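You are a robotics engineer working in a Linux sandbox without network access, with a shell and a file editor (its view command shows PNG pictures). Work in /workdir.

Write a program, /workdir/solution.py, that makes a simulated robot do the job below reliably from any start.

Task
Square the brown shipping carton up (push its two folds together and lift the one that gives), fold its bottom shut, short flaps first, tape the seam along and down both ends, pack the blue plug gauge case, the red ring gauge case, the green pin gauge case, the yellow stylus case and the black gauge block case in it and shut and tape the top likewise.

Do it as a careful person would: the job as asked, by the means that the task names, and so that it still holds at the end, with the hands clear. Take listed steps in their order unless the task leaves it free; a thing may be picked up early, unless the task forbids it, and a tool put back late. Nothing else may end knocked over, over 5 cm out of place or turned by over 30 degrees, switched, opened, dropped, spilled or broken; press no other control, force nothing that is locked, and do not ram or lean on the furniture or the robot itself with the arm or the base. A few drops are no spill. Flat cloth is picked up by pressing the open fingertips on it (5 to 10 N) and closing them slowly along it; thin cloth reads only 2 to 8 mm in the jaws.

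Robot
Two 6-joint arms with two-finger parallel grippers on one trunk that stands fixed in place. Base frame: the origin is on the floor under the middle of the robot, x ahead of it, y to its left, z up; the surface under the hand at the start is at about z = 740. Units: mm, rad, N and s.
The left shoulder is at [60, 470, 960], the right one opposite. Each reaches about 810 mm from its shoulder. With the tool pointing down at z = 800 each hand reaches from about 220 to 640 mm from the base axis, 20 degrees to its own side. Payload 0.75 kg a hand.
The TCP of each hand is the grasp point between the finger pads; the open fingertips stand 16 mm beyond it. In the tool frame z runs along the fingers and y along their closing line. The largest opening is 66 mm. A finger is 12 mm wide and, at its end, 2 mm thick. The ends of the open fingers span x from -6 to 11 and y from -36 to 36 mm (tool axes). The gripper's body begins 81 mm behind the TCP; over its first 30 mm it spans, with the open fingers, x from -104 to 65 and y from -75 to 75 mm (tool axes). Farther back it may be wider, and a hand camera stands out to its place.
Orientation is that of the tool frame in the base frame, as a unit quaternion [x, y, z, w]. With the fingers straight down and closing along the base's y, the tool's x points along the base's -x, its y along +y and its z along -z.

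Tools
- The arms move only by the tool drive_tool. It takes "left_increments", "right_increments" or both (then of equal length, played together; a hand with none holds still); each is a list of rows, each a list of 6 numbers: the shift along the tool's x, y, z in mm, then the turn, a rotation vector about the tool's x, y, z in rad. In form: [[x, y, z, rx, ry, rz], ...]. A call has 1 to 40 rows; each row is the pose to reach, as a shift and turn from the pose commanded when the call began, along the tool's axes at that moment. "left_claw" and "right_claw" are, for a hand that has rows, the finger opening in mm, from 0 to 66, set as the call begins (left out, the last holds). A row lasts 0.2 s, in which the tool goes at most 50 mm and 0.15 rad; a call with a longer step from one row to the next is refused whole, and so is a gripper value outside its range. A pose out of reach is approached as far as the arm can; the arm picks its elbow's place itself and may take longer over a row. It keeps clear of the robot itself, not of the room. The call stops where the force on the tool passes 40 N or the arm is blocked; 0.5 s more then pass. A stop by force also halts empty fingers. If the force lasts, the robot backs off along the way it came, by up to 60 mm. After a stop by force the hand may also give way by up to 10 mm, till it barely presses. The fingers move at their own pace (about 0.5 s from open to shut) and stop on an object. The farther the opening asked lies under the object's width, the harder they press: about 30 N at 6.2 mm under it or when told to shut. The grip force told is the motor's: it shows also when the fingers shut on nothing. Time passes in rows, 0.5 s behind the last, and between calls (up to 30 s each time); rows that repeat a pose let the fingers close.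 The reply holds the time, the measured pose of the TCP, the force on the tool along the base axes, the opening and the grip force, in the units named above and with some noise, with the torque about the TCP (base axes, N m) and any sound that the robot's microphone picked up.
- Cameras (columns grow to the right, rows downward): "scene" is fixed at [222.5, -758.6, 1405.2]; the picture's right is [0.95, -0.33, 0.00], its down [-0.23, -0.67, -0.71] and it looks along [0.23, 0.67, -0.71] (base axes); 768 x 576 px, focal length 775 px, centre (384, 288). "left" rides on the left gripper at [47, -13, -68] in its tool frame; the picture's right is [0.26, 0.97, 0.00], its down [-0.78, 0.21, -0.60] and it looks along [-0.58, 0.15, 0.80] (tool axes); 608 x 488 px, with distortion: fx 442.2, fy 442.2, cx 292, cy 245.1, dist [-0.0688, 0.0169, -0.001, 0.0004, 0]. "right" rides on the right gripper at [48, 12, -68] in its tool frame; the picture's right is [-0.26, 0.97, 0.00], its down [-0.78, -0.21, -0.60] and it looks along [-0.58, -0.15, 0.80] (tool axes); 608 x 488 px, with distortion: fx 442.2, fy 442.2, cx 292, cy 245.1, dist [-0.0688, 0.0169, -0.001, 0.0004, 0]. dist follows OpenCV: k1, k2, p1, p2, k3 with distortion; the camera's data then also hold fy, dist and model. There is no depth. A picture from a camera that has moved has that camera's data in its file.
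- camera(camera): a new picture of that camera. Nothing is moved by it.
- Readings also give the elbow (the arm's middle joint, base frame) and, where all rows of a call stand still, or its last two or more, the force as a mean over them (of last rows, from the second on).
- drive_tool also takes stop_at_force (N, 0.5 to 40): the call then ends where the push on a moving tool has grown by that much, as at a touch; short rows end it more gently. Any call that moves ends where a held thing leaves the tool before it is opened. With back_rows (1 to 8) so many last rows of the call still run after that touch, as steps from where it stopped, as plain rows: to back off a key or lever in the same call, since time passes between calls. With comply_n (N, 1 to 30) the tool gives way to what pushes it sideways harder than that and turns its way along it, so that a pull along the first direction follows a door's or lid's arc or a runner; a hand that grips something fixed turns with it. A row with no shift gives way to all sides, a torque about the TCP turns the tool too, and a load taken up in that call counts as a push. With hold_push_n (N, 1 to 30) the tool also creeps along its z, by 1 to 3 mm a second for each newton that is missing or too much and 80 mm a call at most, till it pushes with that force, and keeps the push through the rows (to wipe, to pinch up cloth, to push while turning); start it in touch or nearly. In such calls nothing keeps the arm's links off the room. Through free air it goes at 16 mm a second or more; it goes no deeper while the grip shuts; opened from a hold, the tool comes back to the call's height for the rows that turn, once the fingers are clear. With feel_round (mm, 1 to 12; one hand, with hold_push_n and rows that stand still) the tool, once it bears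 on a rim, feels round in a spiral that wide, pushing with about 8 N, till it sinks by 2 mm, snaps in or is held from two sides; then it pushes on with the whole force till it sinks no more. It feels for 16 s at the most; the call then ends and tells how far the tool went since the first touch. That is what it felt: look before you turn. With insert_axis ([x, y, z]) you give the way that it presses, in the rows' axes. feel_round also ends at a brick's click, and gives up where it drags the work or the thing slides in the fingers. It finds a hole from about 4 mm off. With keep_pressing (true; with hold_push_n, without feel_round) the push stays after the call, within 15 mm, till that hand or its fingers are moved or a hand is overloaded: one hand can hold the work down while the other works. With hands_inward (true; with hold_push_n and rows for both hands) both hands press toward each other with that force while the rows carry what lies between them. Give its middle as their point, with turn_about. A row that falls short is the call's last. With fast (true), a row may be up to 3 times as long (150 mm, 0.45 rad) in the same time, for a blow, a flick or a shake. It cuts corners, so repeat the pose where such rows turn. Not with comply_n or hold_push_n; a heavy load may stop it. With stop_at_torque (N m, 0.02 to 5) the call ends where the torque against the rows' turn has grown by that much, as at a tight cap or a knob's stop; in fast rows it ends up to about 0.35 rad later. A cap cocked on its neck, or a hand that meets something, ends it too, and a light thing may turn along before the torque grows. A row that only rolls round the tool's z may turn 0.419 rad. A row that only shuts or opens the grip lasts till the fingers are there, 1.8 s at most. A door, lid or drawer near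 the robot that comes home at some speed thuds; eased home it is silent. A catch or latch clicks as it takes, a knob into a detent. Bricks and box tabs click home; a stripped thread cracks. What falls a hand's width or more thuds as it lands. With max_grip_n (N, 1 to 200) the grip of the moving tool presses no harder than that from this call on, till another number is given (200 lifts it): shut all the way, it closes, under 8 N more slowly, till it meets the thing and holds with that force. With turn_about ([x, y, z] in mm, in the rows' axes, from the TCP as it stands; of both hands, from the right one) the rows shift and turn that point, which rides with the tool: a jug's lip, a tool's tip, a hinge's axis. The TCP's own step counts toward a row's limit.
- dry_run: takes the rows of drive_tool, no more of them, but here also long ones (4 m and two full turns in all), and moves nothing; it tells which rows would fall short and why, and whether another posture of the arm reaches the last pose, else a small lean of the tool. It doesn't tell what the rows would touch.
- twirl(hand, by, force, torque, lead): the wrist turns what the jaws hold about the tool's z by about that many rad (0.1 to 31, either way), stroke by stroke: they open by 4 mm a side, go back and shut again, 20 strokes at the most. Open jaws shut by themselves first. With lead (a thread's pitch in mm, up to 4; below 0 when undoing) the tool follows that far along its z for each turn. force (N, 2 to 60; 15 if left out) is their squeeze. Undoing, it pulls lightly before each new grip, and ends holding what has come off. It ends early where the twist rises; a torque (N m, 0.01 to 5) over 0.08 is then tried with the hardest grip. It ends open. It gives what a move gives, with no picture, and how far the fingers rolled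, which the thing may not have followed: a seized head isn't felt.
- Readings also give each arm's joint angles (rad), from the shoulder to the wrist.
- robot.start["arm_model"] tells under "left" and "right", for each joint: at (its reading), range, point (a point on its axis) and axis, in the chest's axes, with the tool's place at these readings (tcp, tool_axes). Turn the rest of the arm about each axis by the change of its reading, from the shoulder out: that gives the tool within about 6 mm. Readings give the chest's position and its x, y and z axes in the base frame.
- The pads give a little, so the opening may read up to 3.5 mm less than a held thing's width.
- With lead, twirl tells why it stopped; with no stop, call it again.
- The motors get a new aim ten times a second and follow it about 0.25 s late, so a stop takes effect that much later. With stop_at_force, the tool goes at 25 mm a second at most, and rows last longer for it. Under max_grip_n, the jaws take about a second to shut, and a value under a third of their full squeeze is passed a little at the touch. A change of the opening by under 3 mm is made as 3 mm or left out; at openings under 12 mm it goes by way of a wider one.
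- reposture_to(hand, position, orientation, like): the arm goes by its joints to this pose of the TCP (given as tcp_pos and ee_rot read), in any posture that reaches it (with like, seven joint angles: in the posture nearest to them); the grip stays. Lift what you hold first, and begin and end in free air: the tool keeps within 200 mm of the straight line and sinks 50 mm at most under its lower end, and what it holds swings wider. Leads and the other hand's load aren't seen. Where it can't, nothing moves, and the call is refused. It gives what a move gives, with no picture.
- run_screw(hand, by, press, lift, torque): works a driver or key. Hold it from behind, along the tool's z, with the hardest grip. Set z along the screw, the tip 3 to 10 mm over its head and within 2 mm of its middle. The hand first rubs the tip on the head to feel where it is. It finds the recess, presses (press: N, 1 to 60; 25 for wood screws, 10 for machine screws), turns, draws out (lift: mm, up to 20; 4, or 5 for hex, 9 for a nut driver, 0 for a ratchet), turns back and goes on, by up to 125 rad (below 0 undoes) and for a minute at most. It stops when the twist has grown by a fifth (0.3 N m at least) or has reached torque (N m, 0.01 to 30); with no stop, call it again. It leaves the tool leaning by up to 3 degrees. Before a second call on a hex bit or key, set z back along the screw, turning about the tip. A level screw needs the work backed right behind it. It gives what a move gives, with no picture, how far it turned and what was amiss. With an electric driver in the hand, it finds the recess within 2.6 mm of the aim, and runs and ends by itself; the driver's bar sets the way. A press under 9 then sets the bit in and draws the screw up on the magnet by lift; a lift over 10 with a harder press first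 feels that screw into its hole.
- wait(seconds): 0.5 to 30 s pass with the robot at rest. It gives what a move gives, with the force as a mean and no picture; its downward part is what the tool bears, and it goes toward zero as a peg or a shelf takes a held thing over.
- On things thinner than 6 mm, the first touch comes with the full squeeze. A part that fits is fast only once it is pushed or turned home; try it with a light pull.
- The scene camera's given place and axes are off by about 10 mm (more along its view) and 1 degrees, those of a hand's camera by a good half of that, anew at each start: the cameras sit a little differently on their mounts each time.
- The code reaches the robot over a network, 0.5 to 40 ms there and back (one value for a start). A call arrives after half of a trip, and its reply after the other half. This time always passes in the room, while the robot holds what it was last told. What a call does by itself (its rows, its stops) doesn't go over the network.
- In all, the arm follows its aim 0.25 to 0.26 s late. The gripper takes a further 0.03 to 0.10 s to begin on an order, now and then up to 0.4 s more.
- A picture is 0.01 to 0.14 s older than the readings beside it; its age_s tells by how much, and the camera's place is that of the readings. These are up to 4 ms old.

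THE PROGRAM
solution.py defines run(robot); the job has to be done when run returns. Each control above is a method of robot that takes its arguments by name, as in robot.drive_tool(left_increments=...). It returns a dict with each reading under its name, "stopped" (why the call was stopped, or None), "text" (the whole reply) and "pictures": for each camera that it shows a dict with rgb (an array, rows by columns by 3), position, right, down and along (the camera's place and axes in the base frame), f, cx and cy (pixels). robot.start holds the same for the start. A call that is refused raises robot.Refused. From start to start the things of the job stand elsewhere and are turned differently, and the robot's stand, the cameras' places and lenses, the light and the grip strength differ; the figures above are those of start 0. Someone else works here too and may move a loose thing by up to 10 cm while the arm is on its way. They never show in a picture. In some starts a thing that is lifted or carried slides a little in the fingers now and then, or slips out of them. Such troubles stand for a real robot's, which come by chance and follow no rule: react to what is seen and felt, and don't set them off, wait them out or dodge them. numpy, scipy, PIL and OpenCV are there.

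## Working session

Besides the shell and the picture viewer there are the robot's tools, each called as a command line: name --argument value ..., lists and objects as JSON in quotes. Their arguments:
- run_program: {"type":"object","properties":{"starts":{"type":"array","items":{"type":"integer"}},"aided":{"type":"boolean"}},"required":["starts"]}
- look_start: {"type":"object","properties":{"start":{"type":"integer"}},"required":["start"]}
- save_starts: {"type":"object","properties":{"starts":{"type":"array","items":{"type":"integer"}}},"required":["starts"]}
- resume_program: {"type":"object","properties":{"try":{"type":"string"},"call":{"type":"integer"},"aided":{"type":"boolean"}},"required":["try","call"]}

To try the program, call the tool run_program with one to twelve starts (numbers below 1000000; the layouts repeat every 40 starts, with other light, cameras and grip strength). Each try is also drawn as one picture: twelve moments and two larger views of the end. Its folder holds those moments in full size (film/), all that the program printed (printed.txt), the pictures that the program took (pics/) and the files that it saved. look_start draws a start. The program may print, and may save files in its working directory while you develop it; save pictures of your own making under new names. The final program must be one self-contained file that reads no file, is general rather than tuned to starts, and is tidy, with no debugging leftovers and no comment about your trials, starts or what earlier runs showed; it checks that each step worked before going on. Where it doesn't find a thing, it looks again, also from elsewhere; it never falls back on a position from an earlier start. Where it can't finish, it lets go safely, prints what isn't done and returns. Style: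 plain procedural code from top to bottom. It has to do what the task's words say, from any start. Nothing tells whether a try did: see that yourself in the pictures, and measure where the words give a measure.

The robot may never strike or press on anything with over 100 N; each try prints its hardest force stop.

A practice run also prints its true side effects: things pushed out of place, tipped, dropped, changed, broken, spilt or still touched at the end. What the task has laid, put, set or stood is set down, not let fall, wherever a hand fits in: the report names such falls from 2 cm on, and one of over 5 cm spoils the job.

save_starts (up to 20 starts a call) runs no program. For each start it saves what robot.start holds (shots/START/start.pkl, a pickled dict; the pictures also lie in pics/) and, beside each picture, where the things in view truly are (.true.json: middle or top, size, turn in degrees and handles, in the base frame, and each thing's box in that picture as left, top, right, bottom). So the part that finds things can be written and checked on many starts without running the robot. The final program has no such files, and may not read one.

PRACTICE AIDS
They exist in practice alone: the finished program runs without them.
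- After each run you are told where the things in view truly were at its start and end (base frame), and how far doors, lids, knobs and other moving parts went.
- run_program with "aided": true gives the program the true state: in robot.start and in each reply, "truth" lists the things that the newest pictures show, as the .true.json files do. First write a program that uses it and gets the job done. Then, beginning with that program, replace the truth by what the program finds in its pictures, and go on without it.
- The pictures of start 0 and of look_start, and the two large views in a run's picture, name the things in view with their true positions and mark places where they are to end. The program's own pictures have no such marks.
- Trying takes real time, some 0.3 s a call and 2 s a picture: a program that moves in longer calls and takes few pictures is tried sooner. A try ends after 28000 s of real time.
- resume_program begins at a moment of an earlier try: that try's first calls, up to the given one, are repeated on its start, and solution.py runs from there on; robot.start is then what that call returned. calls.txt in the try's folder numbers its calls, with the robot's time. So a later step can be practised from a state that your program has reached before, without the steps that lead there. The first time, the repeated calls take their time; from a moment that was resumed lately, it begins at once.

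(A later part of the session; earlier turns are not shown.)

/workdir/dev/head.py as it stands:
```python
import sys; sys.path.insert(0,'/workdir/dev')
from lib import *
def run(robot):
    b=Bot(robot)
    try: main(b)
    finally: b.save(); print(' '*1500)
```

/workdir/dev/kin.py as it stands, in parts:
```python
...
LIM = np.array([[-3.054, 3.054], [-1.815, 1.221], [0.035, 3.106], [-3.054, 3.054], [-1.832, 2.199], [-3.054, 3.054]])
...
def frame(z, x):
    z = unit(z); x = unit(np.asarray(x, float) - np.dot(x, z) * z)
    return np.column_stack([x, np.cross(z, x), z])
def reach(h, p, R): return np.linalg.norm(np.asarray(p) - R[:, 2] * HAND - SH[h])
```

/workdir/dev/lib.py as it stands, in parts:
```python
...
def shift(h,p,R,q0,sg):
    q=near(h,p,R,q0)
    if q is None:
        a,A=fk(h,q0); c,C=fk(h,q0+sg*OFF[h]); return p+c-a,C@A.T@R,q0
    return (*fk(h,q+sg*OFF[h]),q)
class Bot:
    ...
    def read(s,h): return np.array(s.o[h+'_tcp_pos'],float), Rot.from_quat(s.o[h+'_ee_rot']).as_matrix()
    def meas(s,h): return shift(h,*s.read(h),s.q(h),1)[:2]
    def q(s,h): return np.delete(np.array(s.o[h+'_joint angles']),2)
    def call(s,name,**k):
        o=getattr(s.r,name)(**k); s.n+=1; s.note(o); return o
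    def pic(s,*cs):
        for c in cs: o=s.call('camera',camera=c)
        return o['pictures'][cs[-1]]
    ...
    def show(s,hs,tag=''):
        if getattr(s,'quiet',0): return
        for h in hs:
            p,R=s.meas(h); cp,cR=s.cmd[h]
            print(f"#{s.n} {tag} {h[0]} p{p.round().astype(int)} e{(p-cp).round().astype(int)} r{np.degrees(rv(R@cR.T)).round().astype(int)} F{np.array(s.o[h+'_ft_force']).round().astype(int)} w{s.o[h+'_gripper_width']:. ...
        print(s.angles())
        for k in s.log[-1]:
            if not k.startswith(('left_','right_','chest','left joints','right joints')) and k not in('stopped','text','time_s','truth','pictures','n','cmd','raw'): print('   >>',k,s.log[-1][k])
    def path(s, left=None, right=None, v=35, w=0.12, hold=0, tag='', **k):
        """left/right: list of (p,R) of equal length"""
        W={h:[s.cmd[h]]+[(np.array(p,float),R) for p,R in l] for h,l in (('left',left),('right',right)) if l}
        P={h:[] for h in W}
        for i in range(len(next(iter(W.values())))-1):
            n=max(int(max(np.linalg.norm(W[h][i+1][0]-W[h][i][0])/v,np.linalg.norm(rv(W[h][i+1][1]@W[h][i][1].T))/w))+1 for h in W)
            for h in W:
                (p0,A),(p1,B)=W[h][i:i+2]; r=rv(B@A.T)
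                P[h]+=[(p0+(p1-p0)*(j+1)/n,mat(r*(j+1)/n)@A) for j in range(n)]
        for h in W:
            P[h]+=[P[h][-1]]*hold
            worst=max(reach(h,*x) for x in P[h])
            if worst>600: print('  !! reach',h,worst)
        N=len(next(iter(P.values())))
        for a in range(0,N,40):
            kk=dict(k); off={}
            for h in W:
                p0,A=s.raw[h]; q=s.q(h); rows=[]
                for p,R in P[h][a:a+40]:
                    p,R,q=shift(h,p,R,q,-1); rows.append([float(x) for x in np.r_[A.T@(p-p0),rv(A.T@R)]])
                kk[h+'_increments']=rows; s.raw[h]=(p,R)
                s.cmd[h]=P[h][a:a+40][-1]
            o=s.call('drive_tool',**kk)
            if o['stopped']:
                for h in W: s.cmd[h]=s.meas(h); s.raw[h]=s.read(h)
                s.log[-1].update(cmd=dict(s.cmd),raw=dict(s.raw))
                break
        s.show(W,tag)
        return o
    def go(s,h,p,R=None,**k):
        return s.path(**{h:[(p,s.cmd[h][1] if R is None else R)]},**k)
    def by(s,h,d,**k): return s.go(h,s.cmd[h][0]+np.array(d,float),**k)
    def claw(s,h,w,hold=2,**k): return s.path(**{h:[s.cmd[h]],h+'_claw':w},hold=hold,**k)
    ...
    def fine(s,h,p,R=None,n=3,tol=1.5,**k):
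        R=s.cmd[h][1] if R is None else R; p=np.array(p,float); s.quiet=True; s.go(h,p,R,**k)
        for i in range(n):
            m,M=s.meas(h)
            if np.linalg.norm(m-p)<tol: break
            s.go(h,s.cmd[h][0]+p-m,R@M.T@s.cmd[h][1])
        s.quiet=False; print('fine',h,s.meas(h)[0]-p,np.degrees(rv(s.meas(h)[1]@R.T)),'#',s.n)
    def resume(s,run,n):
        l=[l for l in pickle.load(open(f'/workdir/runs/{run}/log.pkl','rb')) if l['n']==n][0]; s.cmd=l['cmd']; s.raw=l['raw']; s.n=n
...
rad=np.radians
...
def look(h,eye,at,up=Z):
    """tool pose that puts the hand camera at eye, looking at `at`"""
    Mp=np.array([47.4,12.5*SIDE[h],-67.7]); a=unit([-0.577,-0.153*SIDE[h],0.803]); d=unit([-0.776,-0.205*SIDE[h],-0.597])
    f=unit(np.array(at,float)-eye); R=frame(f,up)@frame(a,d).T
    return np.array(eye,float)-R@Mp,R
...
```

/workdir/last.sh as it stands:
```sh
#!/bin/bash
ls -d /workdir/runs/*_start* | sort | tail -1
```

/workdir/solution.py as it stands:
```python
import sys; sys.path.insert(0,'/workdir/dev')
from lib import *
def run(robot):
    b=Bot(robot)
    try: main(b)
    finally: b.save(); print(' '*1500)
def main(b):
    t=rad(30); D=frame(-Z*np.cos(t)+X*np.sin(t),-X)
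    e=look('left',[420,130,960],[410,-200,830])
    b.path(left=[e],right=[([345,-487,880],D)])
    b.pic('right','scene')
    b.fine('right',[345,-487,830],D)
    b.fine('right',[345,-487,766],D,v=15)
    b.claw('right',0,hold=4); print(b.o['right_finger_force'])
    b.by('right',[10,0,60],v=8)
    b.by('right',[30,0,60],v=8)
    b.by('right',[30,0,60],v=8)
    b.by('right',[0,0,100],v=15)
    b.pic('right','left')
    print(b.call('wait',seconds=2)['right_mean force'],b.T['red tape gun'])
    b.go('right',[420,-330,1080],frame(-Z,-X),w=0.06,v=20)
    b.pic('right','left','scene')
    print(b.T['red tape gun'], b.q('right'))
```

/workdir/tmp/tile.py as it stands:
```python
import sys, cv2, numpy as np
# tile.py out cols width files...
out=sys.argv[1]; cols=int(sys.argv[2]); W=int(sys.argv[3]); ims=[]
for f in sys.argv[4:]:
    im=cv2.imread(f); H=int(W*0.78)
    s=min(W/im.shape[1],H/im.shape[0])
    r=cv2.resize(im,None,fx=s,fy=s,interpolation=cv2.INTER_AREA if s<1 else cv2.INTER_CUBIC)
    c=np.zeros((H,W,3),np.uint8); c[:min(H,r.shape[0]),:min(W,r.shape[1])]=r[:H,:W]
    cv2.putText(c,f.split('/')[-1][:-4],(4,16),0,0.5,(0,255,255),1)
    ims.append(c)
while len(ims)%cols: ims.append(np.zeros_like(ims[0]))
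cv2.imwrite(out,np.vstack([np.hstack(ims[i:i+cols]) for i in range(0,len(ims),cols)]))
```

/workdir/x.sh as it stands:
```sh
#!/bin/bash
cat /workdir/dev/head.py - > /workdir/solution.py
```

run_program --starts '[38]' --aided true

```text
start 38: the program ran to its end; ended at 18 s after 22 calls; force stops 0; side effects: none; picture: runs/010_start38/film.png
truly, at the start (base frame, mm): brown shipping carton middle [410.0, -100.0, 742.0], turned -90.0 degrees; blue plug gauge case middle [492.0, 206.0, 758.0], turned -90.0 degrees; brown shipping carton inside top [365.0, -100.0, 823.0], turned -90.0 degrees; red ring gauge case middle [512.0, 120.0, 759.0], turned -90.0 degrees; green pin gauge case middle [350.0, 120.0, 760.0], turned -90.0 degrees; yellow stylus case middle [365.0, 206.0, 757.0], turned -90.0 degrees; black gauge block case middle [430.0, 120.0, 758.0], turned -90.0 degrees; grey outgoing tray middle [430.0, 160.0, 748.0], turned -90.0 degrees; brown shipping carton left bottom flap middle [323.0, -65.0, 748.0], turned to 0.0 degrees (shut 90.0, open 0.0); brown shipping carton front bottom flap middle [319.0, -100.0, 742.0], turned to 0.0 degrees (shut 90.0, open 0.0); brown shipping carton left wall middle [410.0, -65.0, 748.0], turned to 2.0 degrees (shut 90.0, open 0.0); brown shipping carton back bottom flap middle [319.0, -260.0, 751.0], turned to 0.0 degrees (shut 90.0, open 0.0); brown shipping carton back wall middle [410.0, -260.0, 751.0], turned to 178.0 degrees (shut 90.0, open 0.0); brown shipping carton right bottom flap middle [323.0, -295.0, 745.0], turned to -0.0 degrees (shut 90.0, open 0.0); brown shipping carton left top flap middle [497.0, -65.0, 748.0], turned to 0.0 degrees (shut 90.0, open 0.0); brown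 shipping carton front top flap middle [501.0, -100.0, 742.0], turned to 0.0 degrees (shut 90.0, open 0.0)
truly, at the end (base frame, mm): blue plug gauge case middle [492.0, 206.0, 758.0], turned -90.0 degrees; brown shipping carton inside top [365.0, -100.0, 823.0], turned -90.0 degrees; red ring gauge case middle [512.0, 120.0, 759.0], turned -90.0 degrees; green pin gauge case middle [350.0, 120.0, 760.0], turned -90.0 degrees; yellow stylus case middle [365.0, 206.0, 757.0], turned -90.0 degrees; black gauge block case middle [430.0, 120.0, 758.0], turned -90.0 degrees; red tape gun middle [435.0, -470.0, 769.0], turned 0.0 degrees; grey outgoing tray middle [430.0, 160.0, 748.0], turned -90.0 degrees; brown shipping carton left wall middle [410.0, -65.0, 748.0], turned to 2.0 degrees (shut 90.0, open 0.0); brown shipping carton right wall middle [410.0, -295.0, 745.0], turned to 2.0 degrees (shut 90.0, open 0.0); brown shipping carton left top flap middle [497.0, -65.0, 748.0], turned to 0.0 degrees (shut 90.0, open 0.0); brown shipping carton left bottom flap middle [323.0, -65.0, 748.0], turned to 0.0 degrees (shut 90.0, open 0.0); brown shipping carton back bottom flap middle [319.0, -260.0, 751.0], turned to 0.0 degrees (shut 90.0, open 0.0); brown shipping carton back wall middle [410.0, -260.0, 751.0], turned to 178.0 degrees (shut 90.0, open 0.0); brown shipping carton front top flap middle [501.0, -100.0, 742.0], turned to 0.0 degrees (shut 90.0, open 0.0); brown shipping carton right top flap middle [497.0, -295.0, 745.0], turned to -0.0 degrees (shut 90.0, open 0.0)
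truly, parts that move: brown shipping carton left bottom flap turns from 90 (shut) to 0 (open) degrees: 0 at the start, 0 to 0 on the way, 0 at the end; brown shipping carton front bottom flap turns from 90 (shut) to 0 (open) degrees: 0 at the start, 0 to 0 on the way, 0 at the end; brown shipping carton left wall turns from 90 (shut) to 0 (open) degrees: 2 at the start, 2 to 2 on the way, 2 at the end; brown shipping carton back bottom flap turns from 90 (shut) to 0 (open) degrees: 0 at the start, 0 to 0 on the way, 0 at the end; brown shipping carton back wall turns from 90 (shut) to 0 (open) degrees: 178 at the start, 178 to 178 on the way, 178 at the end; brown shipping carton right bottom flap turns from 90 (shut) to 0 (open) degrees: -0 at the start, -0 to -0 on the way, -0 at the end; brown shipping carton left top flap turns from 90 (shut) to 0 (open) degrees: 0 at the start, 0 to 0 on the way, 0 at the end; brown shipping carton front top flap turns from 90 (shut) to 0 (open) degrees: 0 at the start, 0 to 0 on the way, 0 at the end
t by 5.0 mm and 0.0 rad)
#15  r p[ 340 -487  824] e[-81   1 -38] r[-1  5  0] F[ 1  1 -1] w0  | ton[ 410 -100  742] y-90.0 t0 gun[ 435 -470  769] y0.0 t0
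   >> right hand out of reach, approached as far as the arm can row 1 (row 1: the arm can't take that pose from this posture; short by 12.0 mm and 0.0 rad)
[1.59, 1.43, -0.77] {'name': 'red tape gun', 'centre': [435.0, -470.0, 769.0], 'size': [307.0, 125.0, 58.0], 'yaw': 0.0, 'tilt': 0, 'foot_top_z': [740.0, 798.0], 'handles': [[341.0, -487.0, 769.0]], 'n': 18}
#19  r p[ 341 -487  824] e[ -79 -157 -256] r[  0 -28   0] F[ 3  2 -2] w0  | gun[ 435 -470  769] y0.0 t0
   >> right hand out of reach, approached as far as the arm can row 1 (row 1: the arm can't take that pose from this posture; short by 19.0 mm and 0.035 rad)
{'name': 'red tape gun', 'centre': [435.0, -470.0, 769.0], 'size': [307.0, 125.0, 58.0], 'yaw': 0.0, 'tilt': 0, 'foot_top_z': [740.0, 798.0], 'handles': [[341.0, -487.0, 769.0]], 'n': 22} [-0.1 -0.1  2.7  1.2  0.  -1.2]
```

```bash
cd /workdir; R=$(./last.sh); cut -c1-260 $R/printed.txt | grep -v "^left_\|^chest\|^  *$"; python3 tmp/tile.py tmp/a.png 3 480 $(ls $R/pics/*.png | tail -5)
```

```text
#1  l p[415  54 929] e[-3  2  1] r[0 0 0] F[-6  6 -1] w66  | #1  r p[ 346 -483  885] e[1 4 5] r[ 1 -1  0] F[0 0 4] w66  | ton[ 410 -100  742] y-90.0 t0 gun[ 435 -470  769] y0.0 t0
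fine right [-1.   0.   0.2] [-0.3  0.5 -0.1] # 6
fine right [-2.8  0.2 59.9] [-0.1  1.3 -0.2] # 10
#11  r p[ 342 -487  825] e[-10   1 242] r[-1  5 -1] F[-2  1  0] w0  | ton[ 410 -100  742] y-90.0 t0 gun[ 435 -470  769] y0.0 t0
18.8
#12  r p[ 341 -487  824] e[-21   0 182] r[-1  5 -1] F[ 0  0 -1] w0  | ton[ 410 -100  742] y-90.0 t0 gun[ 435 -470  769] y0.0 t0
   >> right hand out of reach, approached as far as the arm can row 1 (row 1: the arm can't take that pose from this posture; short by 6.0 mm and 0.0 rad)
#13  r p[ 341 -487  824] e[-51   1 122] r[-1  5 -1] F[-1  1  0] w0  | ton[ 410 -100  742] y-90.0 t0 gun[ 435 -470  769] y0.0 t0
   >> right hand out of reach, approached as far as the arm can row 1 (row 1: the arm can't take that pose from this posture; short by 5.0 mm and 0.0 rad)
#14  r p[ 341 -487  824] e[-81   1  62] r[-1  5 -1] F[1 1 0] w0  | ton[ 410 -100  742] y-90.0 t0 gun[ 435 -470  769] y0.0 t0
   >> right hand out of reach, approached as far as the arm can row 1 (row 1: the arm can't take that pose from this posture; short by 5.0 mm and 0.0 rad)
#15  r p[ 340 -487  824] e[-81   1 -38] r[-1  5  0] F[ 1  1 -1] w0  | ton[ 410 -100  742] y-90.0 t0 gun[ 435 -470  769] y0.0 t0
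   >> right hand out of reach, approached as far as the arm can row 1 (row 1: the arm can't take that pose from this posture; short by 12.0 mm and 0.0 rad)
[1.59, 1.43, -0.77] {'name': 'red tape gun', 'centre': [435.0, -470.0, 769.0], 'size': [307.0, 125.0, 58.0], 'yaw': 0.0, 'tilt': 0, 'foot_top_z': [740.0, 798.0], 'handles': [[341.0, -487.0, 769.0]], 'n': 18}
#19  r p[ 341 -487  824] e[ -79 -157 -256] r[  0 -28   0] F[ 3  2 -2] w0  | gun[ 435 -470  769] y0.0 t0
   >> right hand out of reach, approached as far as the arm can row 1 (row 1: the arm can't take that pose from this posture; short by 19.0 mm and 0.035 rad)
{'name': 'red tape gun', 'centre': [435.0, -470.0, 769.0], 'size': [307.0, 125.0, 58.0], 'yaw': 0.0, 'tilt': 0, 'foot_top_z': [740.0, 798.0], 'handles': [[341.0, -487.0, 769.0]], 'n': 22} [-0.1 -0.1  2.7  1.2  0.  -1.2]
```

View /workdir/tmp/a.png

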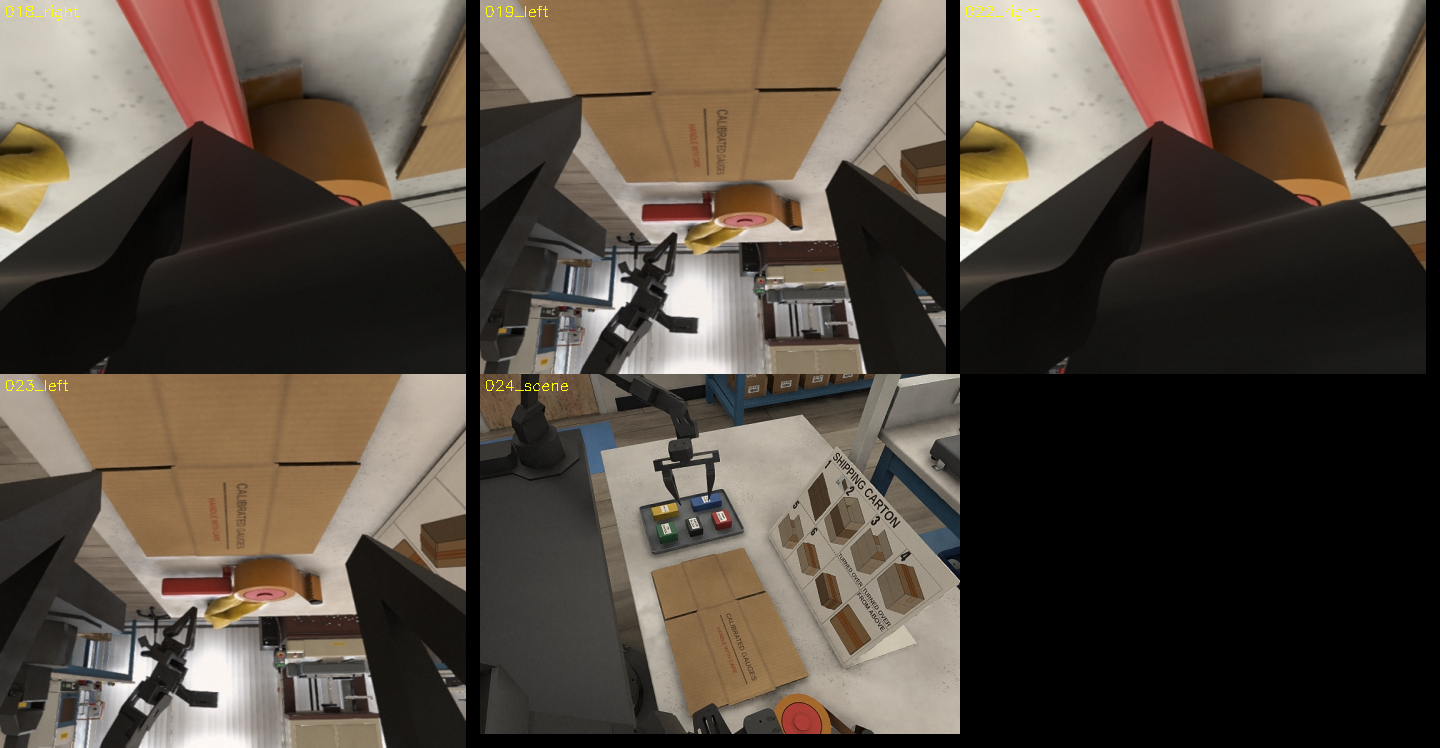

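```bash
cd /workdir
python3 - <<'E'
s=open('/workdir/dev/lib.py').read()
s=s.replace("p,R,q=shift(h,p,R,q,-1); rows.append","p,R,q=shift(h,p,R,q,-1)\n                    if abs(q[4])<0.15 or np.any(q<LIM[:,0]) or np.any(q>LIM[:,1]): raise RuntimeError(f'joint {h} {q} {p}')\n                    rows.append")
open('/workdir/dev/lib.py','w').write(s)
E
./x.sh <<'E'
def main(b):
    t=rad(10); D=frame(-Z*np.cos(t)+X*np.sin(t),-X)
    e=look('left',[420,130,960],[410,-200,830])
    b.path(left=[e],right=[([335,-487,880],D)])
    b.pic('right','scene')
    b.fine('right',[335,-487,830],D)
    b.fine('right',[335,-487,768],D,v=15)
    b.claw('right',0,hold=4); print(b.o['right_finger_force'])
    b.by('right',[10,0,60],v=8)
    b.by('right',[30,0,60],v=8)
    b.by('right',[30,0,60],v=8)
    b.by('right',[0,0,100],v=15)
    b.pic('right','left')
    print(b.call('wait',seconds=2)['right_mean force'],b.T['red tape gun'])
    b.go('right',[420,-330,1080],frame(-Z,-X),w=0.06,v=20)
    b.pic('right','left','scene')
    print(b.T['red tape gun'], b.q('right'))
E
```

```text
(no output)
```

run_program --starts '[38]' --aided true

```text
start 38: the program ran to its end; ended at 25 s after 21 calls; force stops 0; side effects: rp gun is still touched; picture: runs/011_start38/film.png
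truly, at the start (base frame, mm): brown shipping carton middle [410.0, -100.0, 742.0], turned -90.0 degrees; blue plug gauge case middle [492.0, 206.0, 758.0], turned -90.0 degrees; brown shipping carton inside top [365.0, -100.0, 823.0], turned -90.0 degrees; red ring gauge case middle [512.0, 120.0, 759.0], turned -90.0 degrees; green pin gauge case middle [350.0, 120.0, 760.0], turned -90.0 degrees; yellow stylus case middle [365.0, 206.0, 757.0], turned -90.0 degrees; black gauge block case middle [430.0, 120.0, 758.0], turned -90.0 degrees; grey outgoing tray middle [430.0, 160.0, 748.0], turned -90.0 degrees; brown shipping carton left bottom flap middle [323.0, -65.0, 748.0], turned to 0.0 degrees (shut 90.0, open 0.0); brown shipping carton front bottom flap middle [319.0, -100.0, 742.0], turned to 0.0 degrees (shut 90.0, open 0.0); brown shipping carton left wall middle [410.0, -65.0, 748.0], turned to 2.0 degrees (shut 90.0, open 0.0); brown shipping carton back bottom flap middle [319.0, -260.0, 751.0], turned to 0.0 degrees (shut 90.0, open 0.0); brown shipping carton back wall middle [410.0, -260.0, 751.0], turned to 178.0 degrees (shut 90.0, open 0.0); brown shipping carton right bottom flap middle [323.0, -295.0, 745.0], turned to -0.0 degrees (shut 90.0, open 0.0); brown shipping carton left top flap middle [497.0, -65.0, 748.0], turned to 0.0 degrees (shut 90.0, open 0.0); brown shipping carton front top flap middle [501.0, -100.0, 742.0], turned to 0.0 degrees (shut 90.0, open 0.0)
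truly, at the end (base frame, mm): brown shipping carton inside top [365.0, -100.0, 823.0], turned -90.0 degrees; green pin gauge case middle [350.0, 120.0, 760.0], turned -90.0 degrees; yellow stylus case middle [365.0, 206.0, 757.0], turned -90.0 degrees; red tape gun middle [426.0, -315.0, 962.0], turned 175.0 degrees; grey outgoing tray middle [430.0, 160.0, 748.0], turned -90.0 degrees; brown shipping carton left wall middle [410.0, -65.0, 748.0], turned to 2.0 degrees (shut 90.0, open 0.0); brown shipping carton left top flap middle [497.0, -65.0, 748.0], turned to 0.0 degrees (shut 90.0, open 0.0); brown shipping carton left bottom flap middle [323.0, -65.0, 748.0], turned to 0.0 degrees (shut 90.0, open 0.0); brown shipping carton front top flap middle [501.0, -100.0, 742.0], turned to 0.0 degrees (shut 90.0, open 0.0); brown shipping carton front bottom flap middle [319.0, -100.0, 742.0], turned to 0.0 degrees (shut 90.0, open 0.0); brown shipping carton back wall middle [410.0, -260.0, 751.0], turned to 178.0 degrees (shut 90.0, open 0.0); brown shipping carton right wall middle [410.0, -295.0, 745.0], turned to 2.0 degrees (shut 90.0, open 0.0); brown shipping carton right top flap middle [497.0, -295.0, 745.0], turned to -0.0 degrees (shut 90.0, open 0.0); brown shipping carton back top flap middle [501.0, -260.0, 751.0], turned to 0.0 degrees (shut 90.0, open 0.0); brown shipping carton right bottom flap middle [323.0, -295.0, 745.0], turned to -0.0 degrees (shut 90.0, open 0.0); brown shipping carton back bottom flap middle [319.0, -260.0, 751.0], turned to 0.0 degrees (shut 90.0, open 0.0)
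truly, parts that move: brown shipping carton left bottom flap turns from 90 (shut) to 0 (open) degrees: 0 at the start, 0 to 0 on the way, 0 at the end; brown shipping carton front bottom flap turns from 90 (shut) to 0 (open) degrees: 0 at the start, 0 to 0 on the way, 0 at the end; brown shipping carton left wall turns from 90 (shut) to 0 (open) degrees: 2 at the start, 2 to 2 on the way, 2 at the end; brown shipping carton back bottom flap turns from 90 (shut) to 0 (open) degrees: 0 at the start, 0 to 0 on the way, 0 at the end; brown shipping carton back wall turns from 90 (shut) to 0 (open) degrees: 178 at the start, 178 to 178 on the way, 178 at the end; brown shipping carton right bottom flap turns from 90 (shut) to 0 (open) degrees: -0 at the start, -0 to -0 on the way, -0 at the end; brown shipping carton left top flap turns from 90 (shut) to 0 (open) degrees: 0 at the start, 0 to 0 on the way, 0 at the end; brown shipping carton front top flap turns from 90 (shut) to 0 (open) degrees: 0 at the start, 0 to 0 on the way, 0 at the end
0] r[1 2 0] F[-1  0 -8] w22  | ton[ 410 -100  742] y-90.0 t0 gun[ 439 -469  798] y1.0 t12
#12  r p[ 366 -491  874] e[ -8   3 -13] r[1 2 0] F[ 1  0 -7] w22  | ton[ 410 -100  742] y-90.0 t0 gun[ 464 -471  829] y1.0 t26
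#13  r p[ 397 -492  932] e[ -6   1 -16] r[1 2 0] F[ 1  0 -7] w22  | ton[ 410 -100  742] y-90.0 t0 gun[ 483 -473  860] y0.0 t43
#14  r p[ 403 -493 1030] e[ -1   0 -18] r[1 3 0] F[ 0  0 -8] w22  | ton[ 410 -100  742] y-90.0 t0 gun[ 425 -475  915] y-3.0 t85
[0.81, 0.52, -7.35] {'name': 'red tape gun', 'centre': [426.0, -475.0, 917.0], 'size': [307.0, 125.0, 58.0], 'yaw': -3.0, 'tilt': 85, 'foot_top_z': [761.0, 1073.0], 'handles': [[418.0, -492.0, 1011.0]], 'n': 17}
#18  r p[ 418 -334 1078] e[-2 -4 -2] r[0 1 0] F[-6 -2 -8] w22  | gun[ 426 -315  962] y175.0 t92
{'name': 'red tape gun', 'centre': [426.0, -315.0, 962.0], 'size': [307.0, 125.0, 58.0], 'yaw': 175.0, 'tilt': 92, 'foot_top_z': [807.0, 1117.0], 'handles': [[430.0, -332.0, 1055.0]], 'n': 21} [0.3 0.1 1.4 0.  1.7 0.4]
```

```bash
cd /workdir; R=$(./last.sh); cut -c1-260 $R/printed.txt | grep -v "^left_\|^chest\|^  *$" | head -8; python3 tmp/tile.py tmp/a.png 4 440 $(ls $R/pics/*.png | tail -5 | head -4)
```

```text
#1  l p[415  54 930] e[-3  2  1] r[0 0 0] F[-6  6 -2] w66  | #1  r p[ 336 -483  885] e[1 4 5] r[1 0 0] F[0 0 3] w66  | ton[ 410 -100  742] y-90.0 t0 gun[ 435 -470  769] y0.0 t0
fine right [ 0.3  0.4 -0.5] [-0.  -0.1 -0.4] # 5
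fine right [-2.9 -0.2 -2. ] [0.1 0.5 0.1] # 9
#10  r p[ 331 -488  766] e[-3  5 -1] r[1 0 0] F[-3  1  0] w22  | ton[ 410 -100  742] y-90.0 t0 gun[ 434 -470  769] y0.0 t0
24.1
#11  r p[ 336 -488  817] e[ -8   5 -10] r[1 2 0] F[-1  0 -8] w22  | ton[ 410 -100  742] y-90.0 t0 gun[ 439 -469  798] y1.0 t12
#12  r p[ 366 -491  874] e[ -8   3 -13] r[1 2 0] F[ 1  0 -7] w22  | ton[ 410 -100  742] y-90.0 t0 gun[ 464 -471  829] y1.0 t26
#13  r p[ 397 -492  932] e[ -6   1 -16] r[1 2 0] F[ 1  0 -7] w22  | ton[ 410 -100  742] y-90.0 t0 gun[ 483 -473  860] y0.0 t43
```

View /workdir/tmp/a.png

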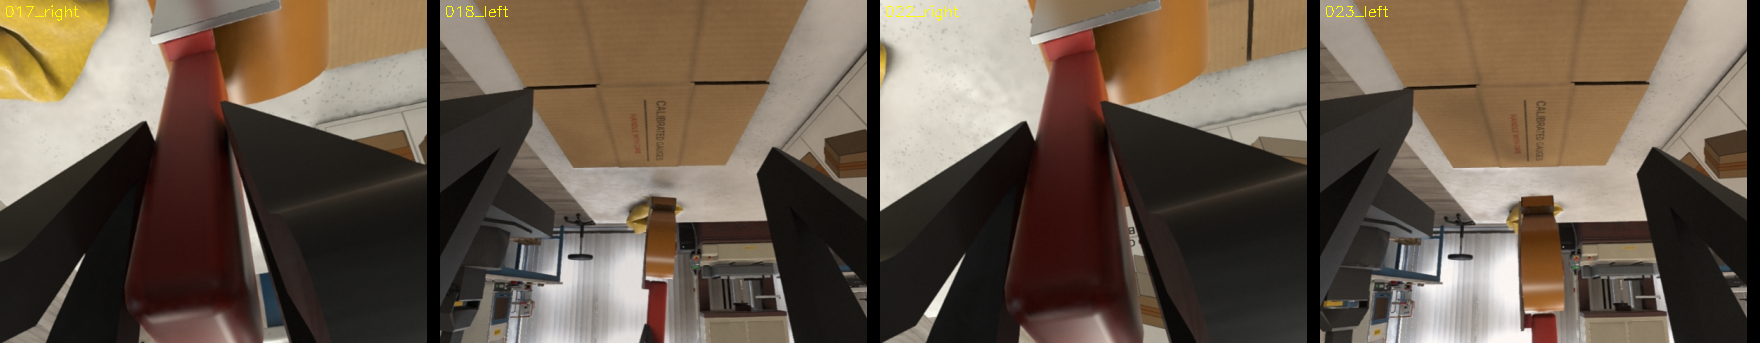

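```bash
cd /workdir
./x.sh <<'E'
def main(b):
    b.resume('011_start38',21)
    ro=np.array([-12,-33,258.])
    def G(p,d):
        R=rot(X,rad(-d))@frame(-Z,-X); return np.array(p,float)-R@ro,R
    def st(tag=''):
        p,R=b.meas('right'); print('     roller',p+R@ro, b.o['right_moment'])
    e=look('left',[330,-10,860],[410,-220,790])
    b.path(left=[e],right=[G([410,-170,820],-20)],v=20)
    b.pic('left'); st()
    for z in (780,765,755,745):
        b.path(right=[G([410,-170,z],-20)],v=5,hold=2); st()
    b.pic('left')
    for y in (-190,-220,-260,-300):
        b.path(right=[G([410,y,745],-20)],v=5,hold=0); st()
    b.pic('left')
    b.path(right=[G([410,-300,790],-20)],v=5,hold=0); st()
    b.pic('left')
    for d in (0,20,35):
        b.path(right=[G([410,-300,790],d)],v=8,hold=0); st()
    b.pic('left','scene')
E
```

```text
(no output)
```

resume_program --try "runs/011_start38" --call 21 --aided true

```text
start 38: the program crashed; ended at 51 s after 16 calls; force stops 0; side effects: rp gun is still touched; picture: runs/012_start38/film.png
truly, at the start (base frame, mm): brown shipping carton middle [410.0, -100.0, 742.0], turned -90.0 degrees; blue plug gauge case middle [492.0, 206.0, 758.0], turned -90.0 degrees; brown shipping carton inside top [365.0, -100.0, 823.0], turned -90.0 degrees; red ring gauge case middle [512.0, 120.0, 759.0], turned -90.0 degrees; green pin gauge case middle [350.0, 120.0, 760.0], turned -90.0 degrees; yellow stylus case middle [365.0, 206.0, 757.0], turned -90.0 degrees; black gauge block case middle [430.0, 120.0, 758.0], turned -90.0 degrees; grey outgoing tray middle [430.0, 160.0, 748.0], turned -90.0 degrees; brown shipping carton left bottom flap middle [323.0, -65.0, 748.0], turned to 0.0 degrees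 (shut 90.0, open 0.0); brown shipping carton front bottom flap middle [319.0, -100.0, 742.0], turned to 0.0 degrees (shut 90.0, open 0.0); brown shipping carton left wall middle [410.0, -65.0, 748.0], turned to 2.0 degrees (shut 90.0, open 0.0); brown shipping carton back bottom flap middle [319.0, -260.0, 751.0], turned to 0.0 degrees (shut 90.0, open 0.0); brown shipping carton back wall middle [410.0, -260.0, 751.0], turned to 178.0 degrees (shut 90.0, open 0.0); brown shipping carton right bottom flap middle [323.0, -295.0, 745.0], turned to -0.0 degrees (shut 90.0, open 0.0); brown shipping carton left top flap middle [497.0, -65.0, 748.0], turned to 0.0 degrees (shut 90.0, open 0.0); brown shipping carton front top flap middle [501.0, -100.0, 742.0], turned to 0.0 degrees (shut 90.0, open 0.0)
truly, at the end (base frame, mm): blue plug gauge case middle [492.0, 206.0, 758.0], turned -90.0 degrees; brown shipping carton inside top [365.0, -100.0, 823.0], turned -90.0 degrees; green pin gauge case middle [350.0, 120.0, 760.0], turned -90.0 degrees; black gauge block case middle [430.0, 120.0, 758.0], turned -90.0 degrees; brown shipping carton left bottom flap middle [323.0, -65.0, 748.0], turned to 0.0 degrees (shut 90.0, open 0.0); brown shipping carton left wall middle [410.0, -65.0, 748.0], turned to 2.0 degrees (shut 90.0, open 0.0); brown shipping carton front bottom flap middle [319.0, -100.0, 742.0], turned to 0.0 degrees (shut 90.0, open 0.0); red tape gun middle [410.0, -202.0, 906.0], turned -88.0 degrees; brown shipping carton left top flap middle [497.0, -65.0, 748.0], turned to 0.0 degrees (shut 90.0, open 0.0); brown shipping carton front top flap middle [501.0, -100.0, 742.0], turned to 0.0 degrees (shut 90.0, open 0.0); brown shipping carton back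 bottom flap middle [319.0, -260.0, 751.0], turned to 0.0 degrees (shut 90.0, open 0.0); brown shipping carton back wall middle [410.0, -260.0, 751.0], turned to 178.0 degrees (shut 90.0, open 0.0); brown shipping carton right bottom flap middle [323.0, -295.0, 745.0], turned to 0.0 degrees (shut 90.0, open 0.0); brown shipping carton right wall middle [410.0, -295.0, 745.0], turned to 2.0 degrees (shut 90.0, open 0.0); brown shipping carton back top flap middle [501.0, -260.0, 751.0], turned to 0.0 degrees (shut 90.0, open 0.0); brown shipping carton right top flap middle [497.0, -295.0, 745.0], turned to 0.0 degrees (shut 90.0, open 0.0)
truly, parts that move: brown shipping carton left bottom flap turns from 90 (shut) to 0 (open) degrees: 0 at the start, 0 to 0 on the way, 0 at the end; brown shipping carton front bottom flap turns from 90 (shut) to 0 (open) degrees: 0 at the start, 0 to 0 on the way, 0 at the end; brown shipping carton left wall turns from 90 (shut) to 0 (open) degrees: 2 at the start, 2 to 2 on the way, 2 at the end; brown shipping carton back bottom flap turns from 90 (shut) to 0 (open) degrees: 0 at the start, 0 to 0 on the way, 0 at the end; brown shipping carton back wall turns from 90 (shut) to 0 (open) degrees: 178 at the start, 178 to 178 on the way, 178 at the end; brown shipping carton right bottom flap turns from 90 (shut) to 0 (open) degrees: -0 at the start, -0 to -0 on the way, 0 at the end; brown shipping carton left top flap turns from 90 (shut) to 0 (open) degrees: 0 at the start, 0 to 0 on the way, 0 at the end; brown shipping carton front top flap turns from 90 (shut) to 0 (open) degrees: 0 at the start, 0 to 0 on the way, 0 at the end
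 0  0] r[1 0 0] F[-6 -7 -8] w22  | ton[ 410 -100  742] y-90.0 t0 gun[ 410 -202  906] y-88.0 t90
     roller [ 406.1 -297.4  788.1] [0.21, 0.05, 0.07]
  !! reach right 600.0965914134357
                                                                                                                                                                                                                                                                                                                                                                                                                                                                                                                                                                                                                                                                                                                                                                                                                                                                                                                                                                                                                                                                                                                                                                                                                                                                                                                                                                                                                                                                                                                                                            
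Traceback (most recent call last):
  File "solution.py", line 5, in run
    try: main(b)
         ~~~~^^^
  File "solution.py", line 26, in main
    b.path(right=[G([410,-300,790],d)],v=8,hold=0); st()
    ~~~~~~^^^^^^^^^^^^^^^^^^^^^^^^^^^^^^^^^^^^^^^^
  File "/workdir/dev/lib.py", line 69, in path
    if abs(q[4])<0.15 or np.any(q<LIM[:,0]) or np.any(q>LIM[:,1]): raise RuntimeError(f'joint {h} {q} {p}')
                                                                   ^^^^^^^^^^^^^^^^^^^^^^^^^^^^^^^^^^^^^^^^
RuntimeError: joint right [ 0.9  0.9  0.5 -0.4  2.2  0.8] [ 398.6 -124.8  979.5]
```

```bash
cd /workdir; R=$(./last.sh); echo $R; cut -c1-220 $R/printed.txt | grep -v "^left_\|^chest\|^  *$"; python3 tmp/tile.py tmp/a.png 3 560 $(ls $R/pics/*.png | tail -6)
```

```text
/workdir/runs/012_start38
#22  l p[358 -81 836] e[0 3 2] r[1 0 0] F[-4  6  1] w66  | #22  r p[ 401 -232 1065] e[ 3 -5 -9] r[-1  1  0] F[ 6  2 -1] w22  | ton[ 410 -100  742] y-90.0 t0 gun[ 408 -177  961] y98.0 t92
     roller [ 408.  -178.7  810.5] [-0.34, 0.1, 0.05]
#24  r p[ 399 -230 1029] e[ 1 -3 -4] r[-1  1  0] F[ 3  1 -2] w22  | ton[ 410 -100  742] y-90.0 t0 gun[ 408 -174  925] y97.0 t92
     roller [ 408.3 -175.2  775. ] [-0.38, 0.11, 0.05]
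#25  r p[ 399 -228 1019] e[ 1 -1  0] r[0 0 0] F[4 1 5] w22  | ton[ 410 -100  742] y-90.0 t0 gun[ 408 -171  915] y95.0 t91
     roller [ 409.9 -170.4  765.2] [-0.17, 0.0, 0.0]
#26  r p[ 399 -226 1016] e[1 1 8] r[1 0 0] F[ 5  0 11] w22  | ton[ 410 -100  742] y-90.0 t0 gun[ 410 -166  915] y92.0 t90
     roller [ 412.7 -164.1  763.8] [0.2, 0.09, 0.05]
#27  r p[ 400 -225 1010] e[ 2  2 11] r[ 2 -1  0] F[ 3  0 12] w22  | ton[ 410 -100  742] y-90.0 t0 gun[ 412 -158  914] y90.0 t90
     roller [ 415.5 -160.6  757.9] [0.42, 0.06, 0.08]
#29  r p[ 399 -239 1005] e[1 8 6] r[2 0 0] F[5 5 8] w23  | ton[ 410 -100  742] y-90.0 t0 gun[ 411 -168  913] y90.0 t89
     roller [ 411.7 -172.8  753.3] [1.17, -0.07, -0.05]
#30  r p[ 400 -270 1004] e[2 7 6] r[2 0 0] F[5 3 8] w23  | ton[ 410 -100  742] y-90.0 t0 gun[ 412 -198  913] y90.0 t89
     roller [ 413.6 -204.3  752.8] [1.07, -0.18, -0.08]
#31  r p[ 400 -310 1004] e[2 7 6] r[2 0 0] F[5 3 8] w23  | ton[ 410 -100  742] y-90.0 t0 gun[ 412 -238  913] y90.0 t89
     roller [ 411.9 -244.1  753. ] [1.13, -0.15, -0.1]
#32  r p[ 400 -350 1003] e[2 7 4] r[2 0 0] F[5 2 8] w23  | ton[ 410 -100  746] y-90.0 t2 gun[ 413 -278  912] y90.0 t89
     roller [ 413.5 -283.5  751.8] [1.05, -0.08, -0.08]
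#34  r p[ 396 -358 1029] e[ -2  -1 -15] r[0 3 0] F[ 1  0 -8] w22  | ton[ 410 -100  742] y-90.0 t0 gun[ 407 -302  926] y93.0 t91
     roller [ 397.1 -300.9  774.7] [-0.26, -0.08, -0.06]
#36  r p[ 395 -269 1047] e[-3 -2 -1] r[1 1 0] F[-6 -4 -7] w22  | ton[ 410 -100  742] y-90.0 t0 gun[ 409 -250  932] y17.0 t89
     roller [ 404.3 -299.9  788.9] [-0.02, -0.02, 0.0]
#37  r p[ 396 -181 1021] e[-2  0  0] r[1 0 0] F[-6 -7 -8] w22  | ton[ 410 -100  742] y-90.0 t0 gun[ 410 -202  906] y-88.0 t90
     roller [ 406.1 -297.4  788.1] [0.21, 0.05, 0.07]
  !! reach right 600.0965914134357
Traceback (most recent call last):
  File "solution.py", line 5, in run
    try: main(b)
         ~~~~^^^
  File "solution.py", line 26, in main
    b.path(right=[G([410,-300,790],d)],v=8,hold=0); st()
    ~~~~~~^^^^^^^^^^^^^^^^^^^^^^^^^^^^^^^^^^^^^^^^
  File "/workdir/dev/lib.py", line 69, in path
    if abs(q[4])<0.15 or np.any(q<LIM[:,0]) or np.any(q>LIM[:,1]): raise RuntimeError(f'joint {h} {q} {p}')
                                                                   ^^^^^^^^^^^^^^^^^^^^^^^^^^^^^^^^^^^^^^^^
RuntimeError: joint right [ 0.9  0.9  0.5 -0.4  2.2  0.8] [ 398.6 -124.8  979.5]
```

View /workdir/tmp/a.png

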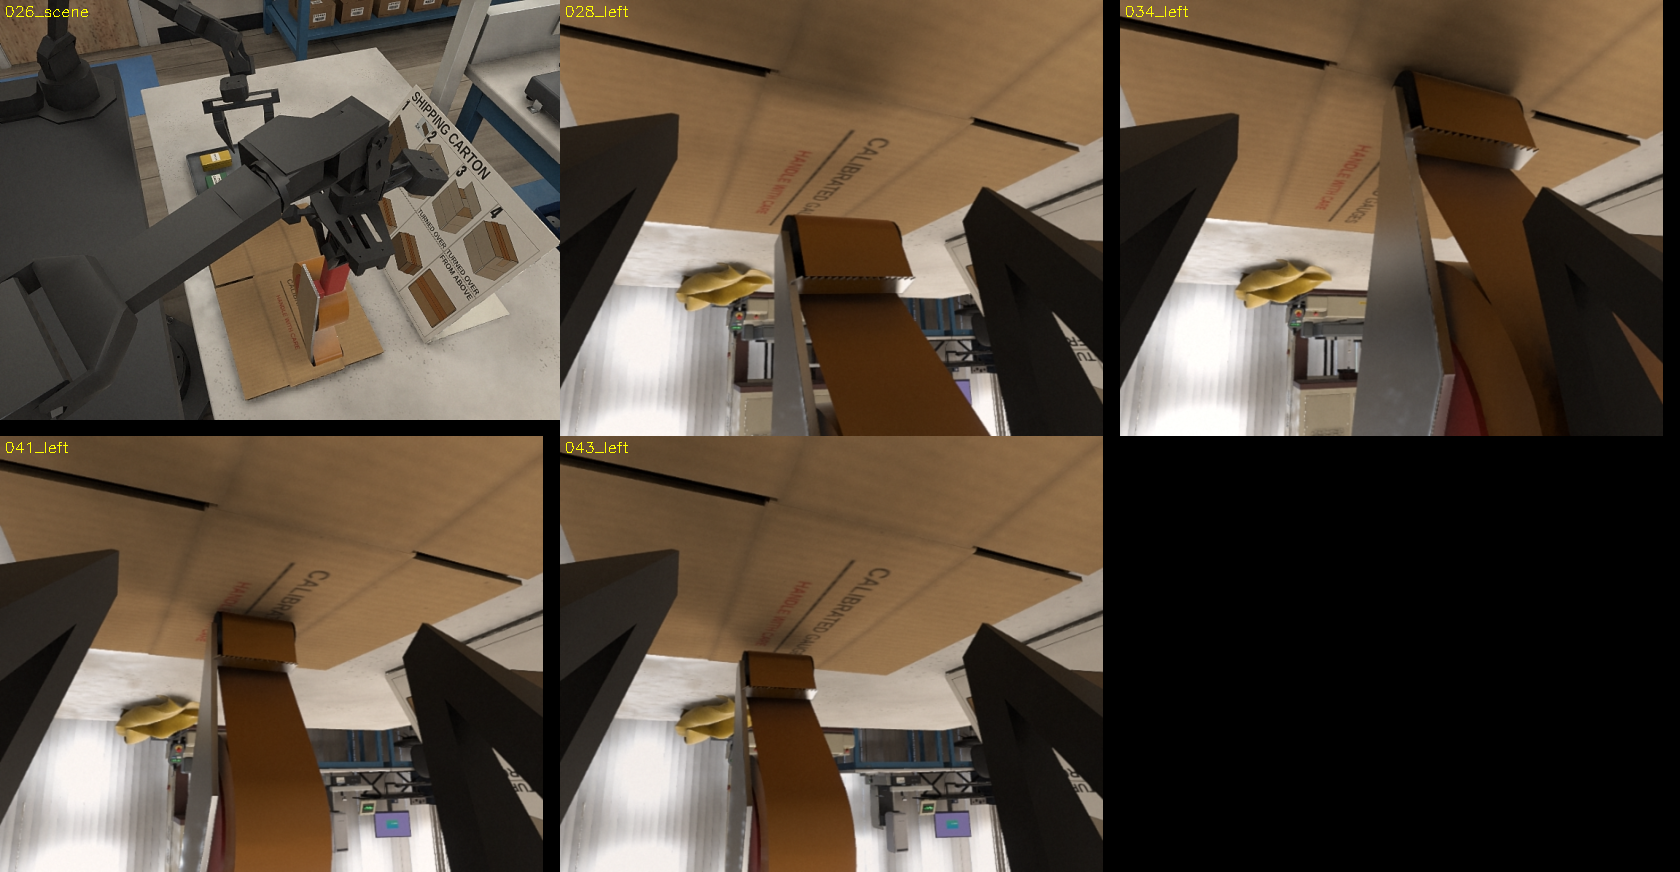

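```bash
cd /workdir
./x.sh <<'E'
def main(b):
    b.path(left=[([380,150,950],b.cmd['left'][1])],right=[([400,-400,950],b.cmd['right'][1])])
    b.pic('scene')
    C,R,th=b.ct(); C[2]=740; u=-R[:,0]; u[2]=0; w=np.cross(u,Z)
    FL=C+118*u; FR=C-278*u; HG=C-115*u
    tl=rad(42); RL=frame(-Z*np.cos(tl)-u*np.sin(tl),u)
    tr=rad(15); RR=frame(-Z*np.cos(tr)+u*np.sin(tr),-w)
    tipL=lambda p:(p-RL@[0,0,16],RL)
    tipR=lambda p:(p-RR@[2,-33,16],RR)
    b.path(left=[tipL(FL+u*14+Z*60)],right=[tipR(FR-u*6+Z*70)])
    b.fine('left',*tipL(FL+u*12+Z*10),v=10); b.fine('right',*tipR(FR-u*6+Z*65))
    b.by('left',-Z*12,v=5); b.by('right',-Z*68,v=8,hold=2)
    b.path(left=[tipL(FL+u*0+Z*-3)],right=[tipR(FR+u*12+Z*-3)],v=5,hold=2)
    def arc(t): t=rad(t); return tipR(HG-u*(160*np.cos(t)-8)+Z*(160*np.sin(t)-8))
    for t in (5,10,20,30,45,60,75,90):
        b.path(right=[arc(t-3),arc(t)],v=8,tag=f'arc{t:.0f}')
    b.pic('left','right','scene')
    for t in (100,110,120,130):
        b.path(right=[arc(t-5),arc(t)],v=8,tag=f'arc{t:.0f}')
    b.pic('left','right','scene')
    for t in (115,100,85,70,55):
        b.path(right=[arc(t+7),arc(t)],v=8,tag=f'arc{t:.0f}')
    b.call('wait',seconds=5); b.show([])
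    b.pic('scene')
E
```

```text
(no output)
```

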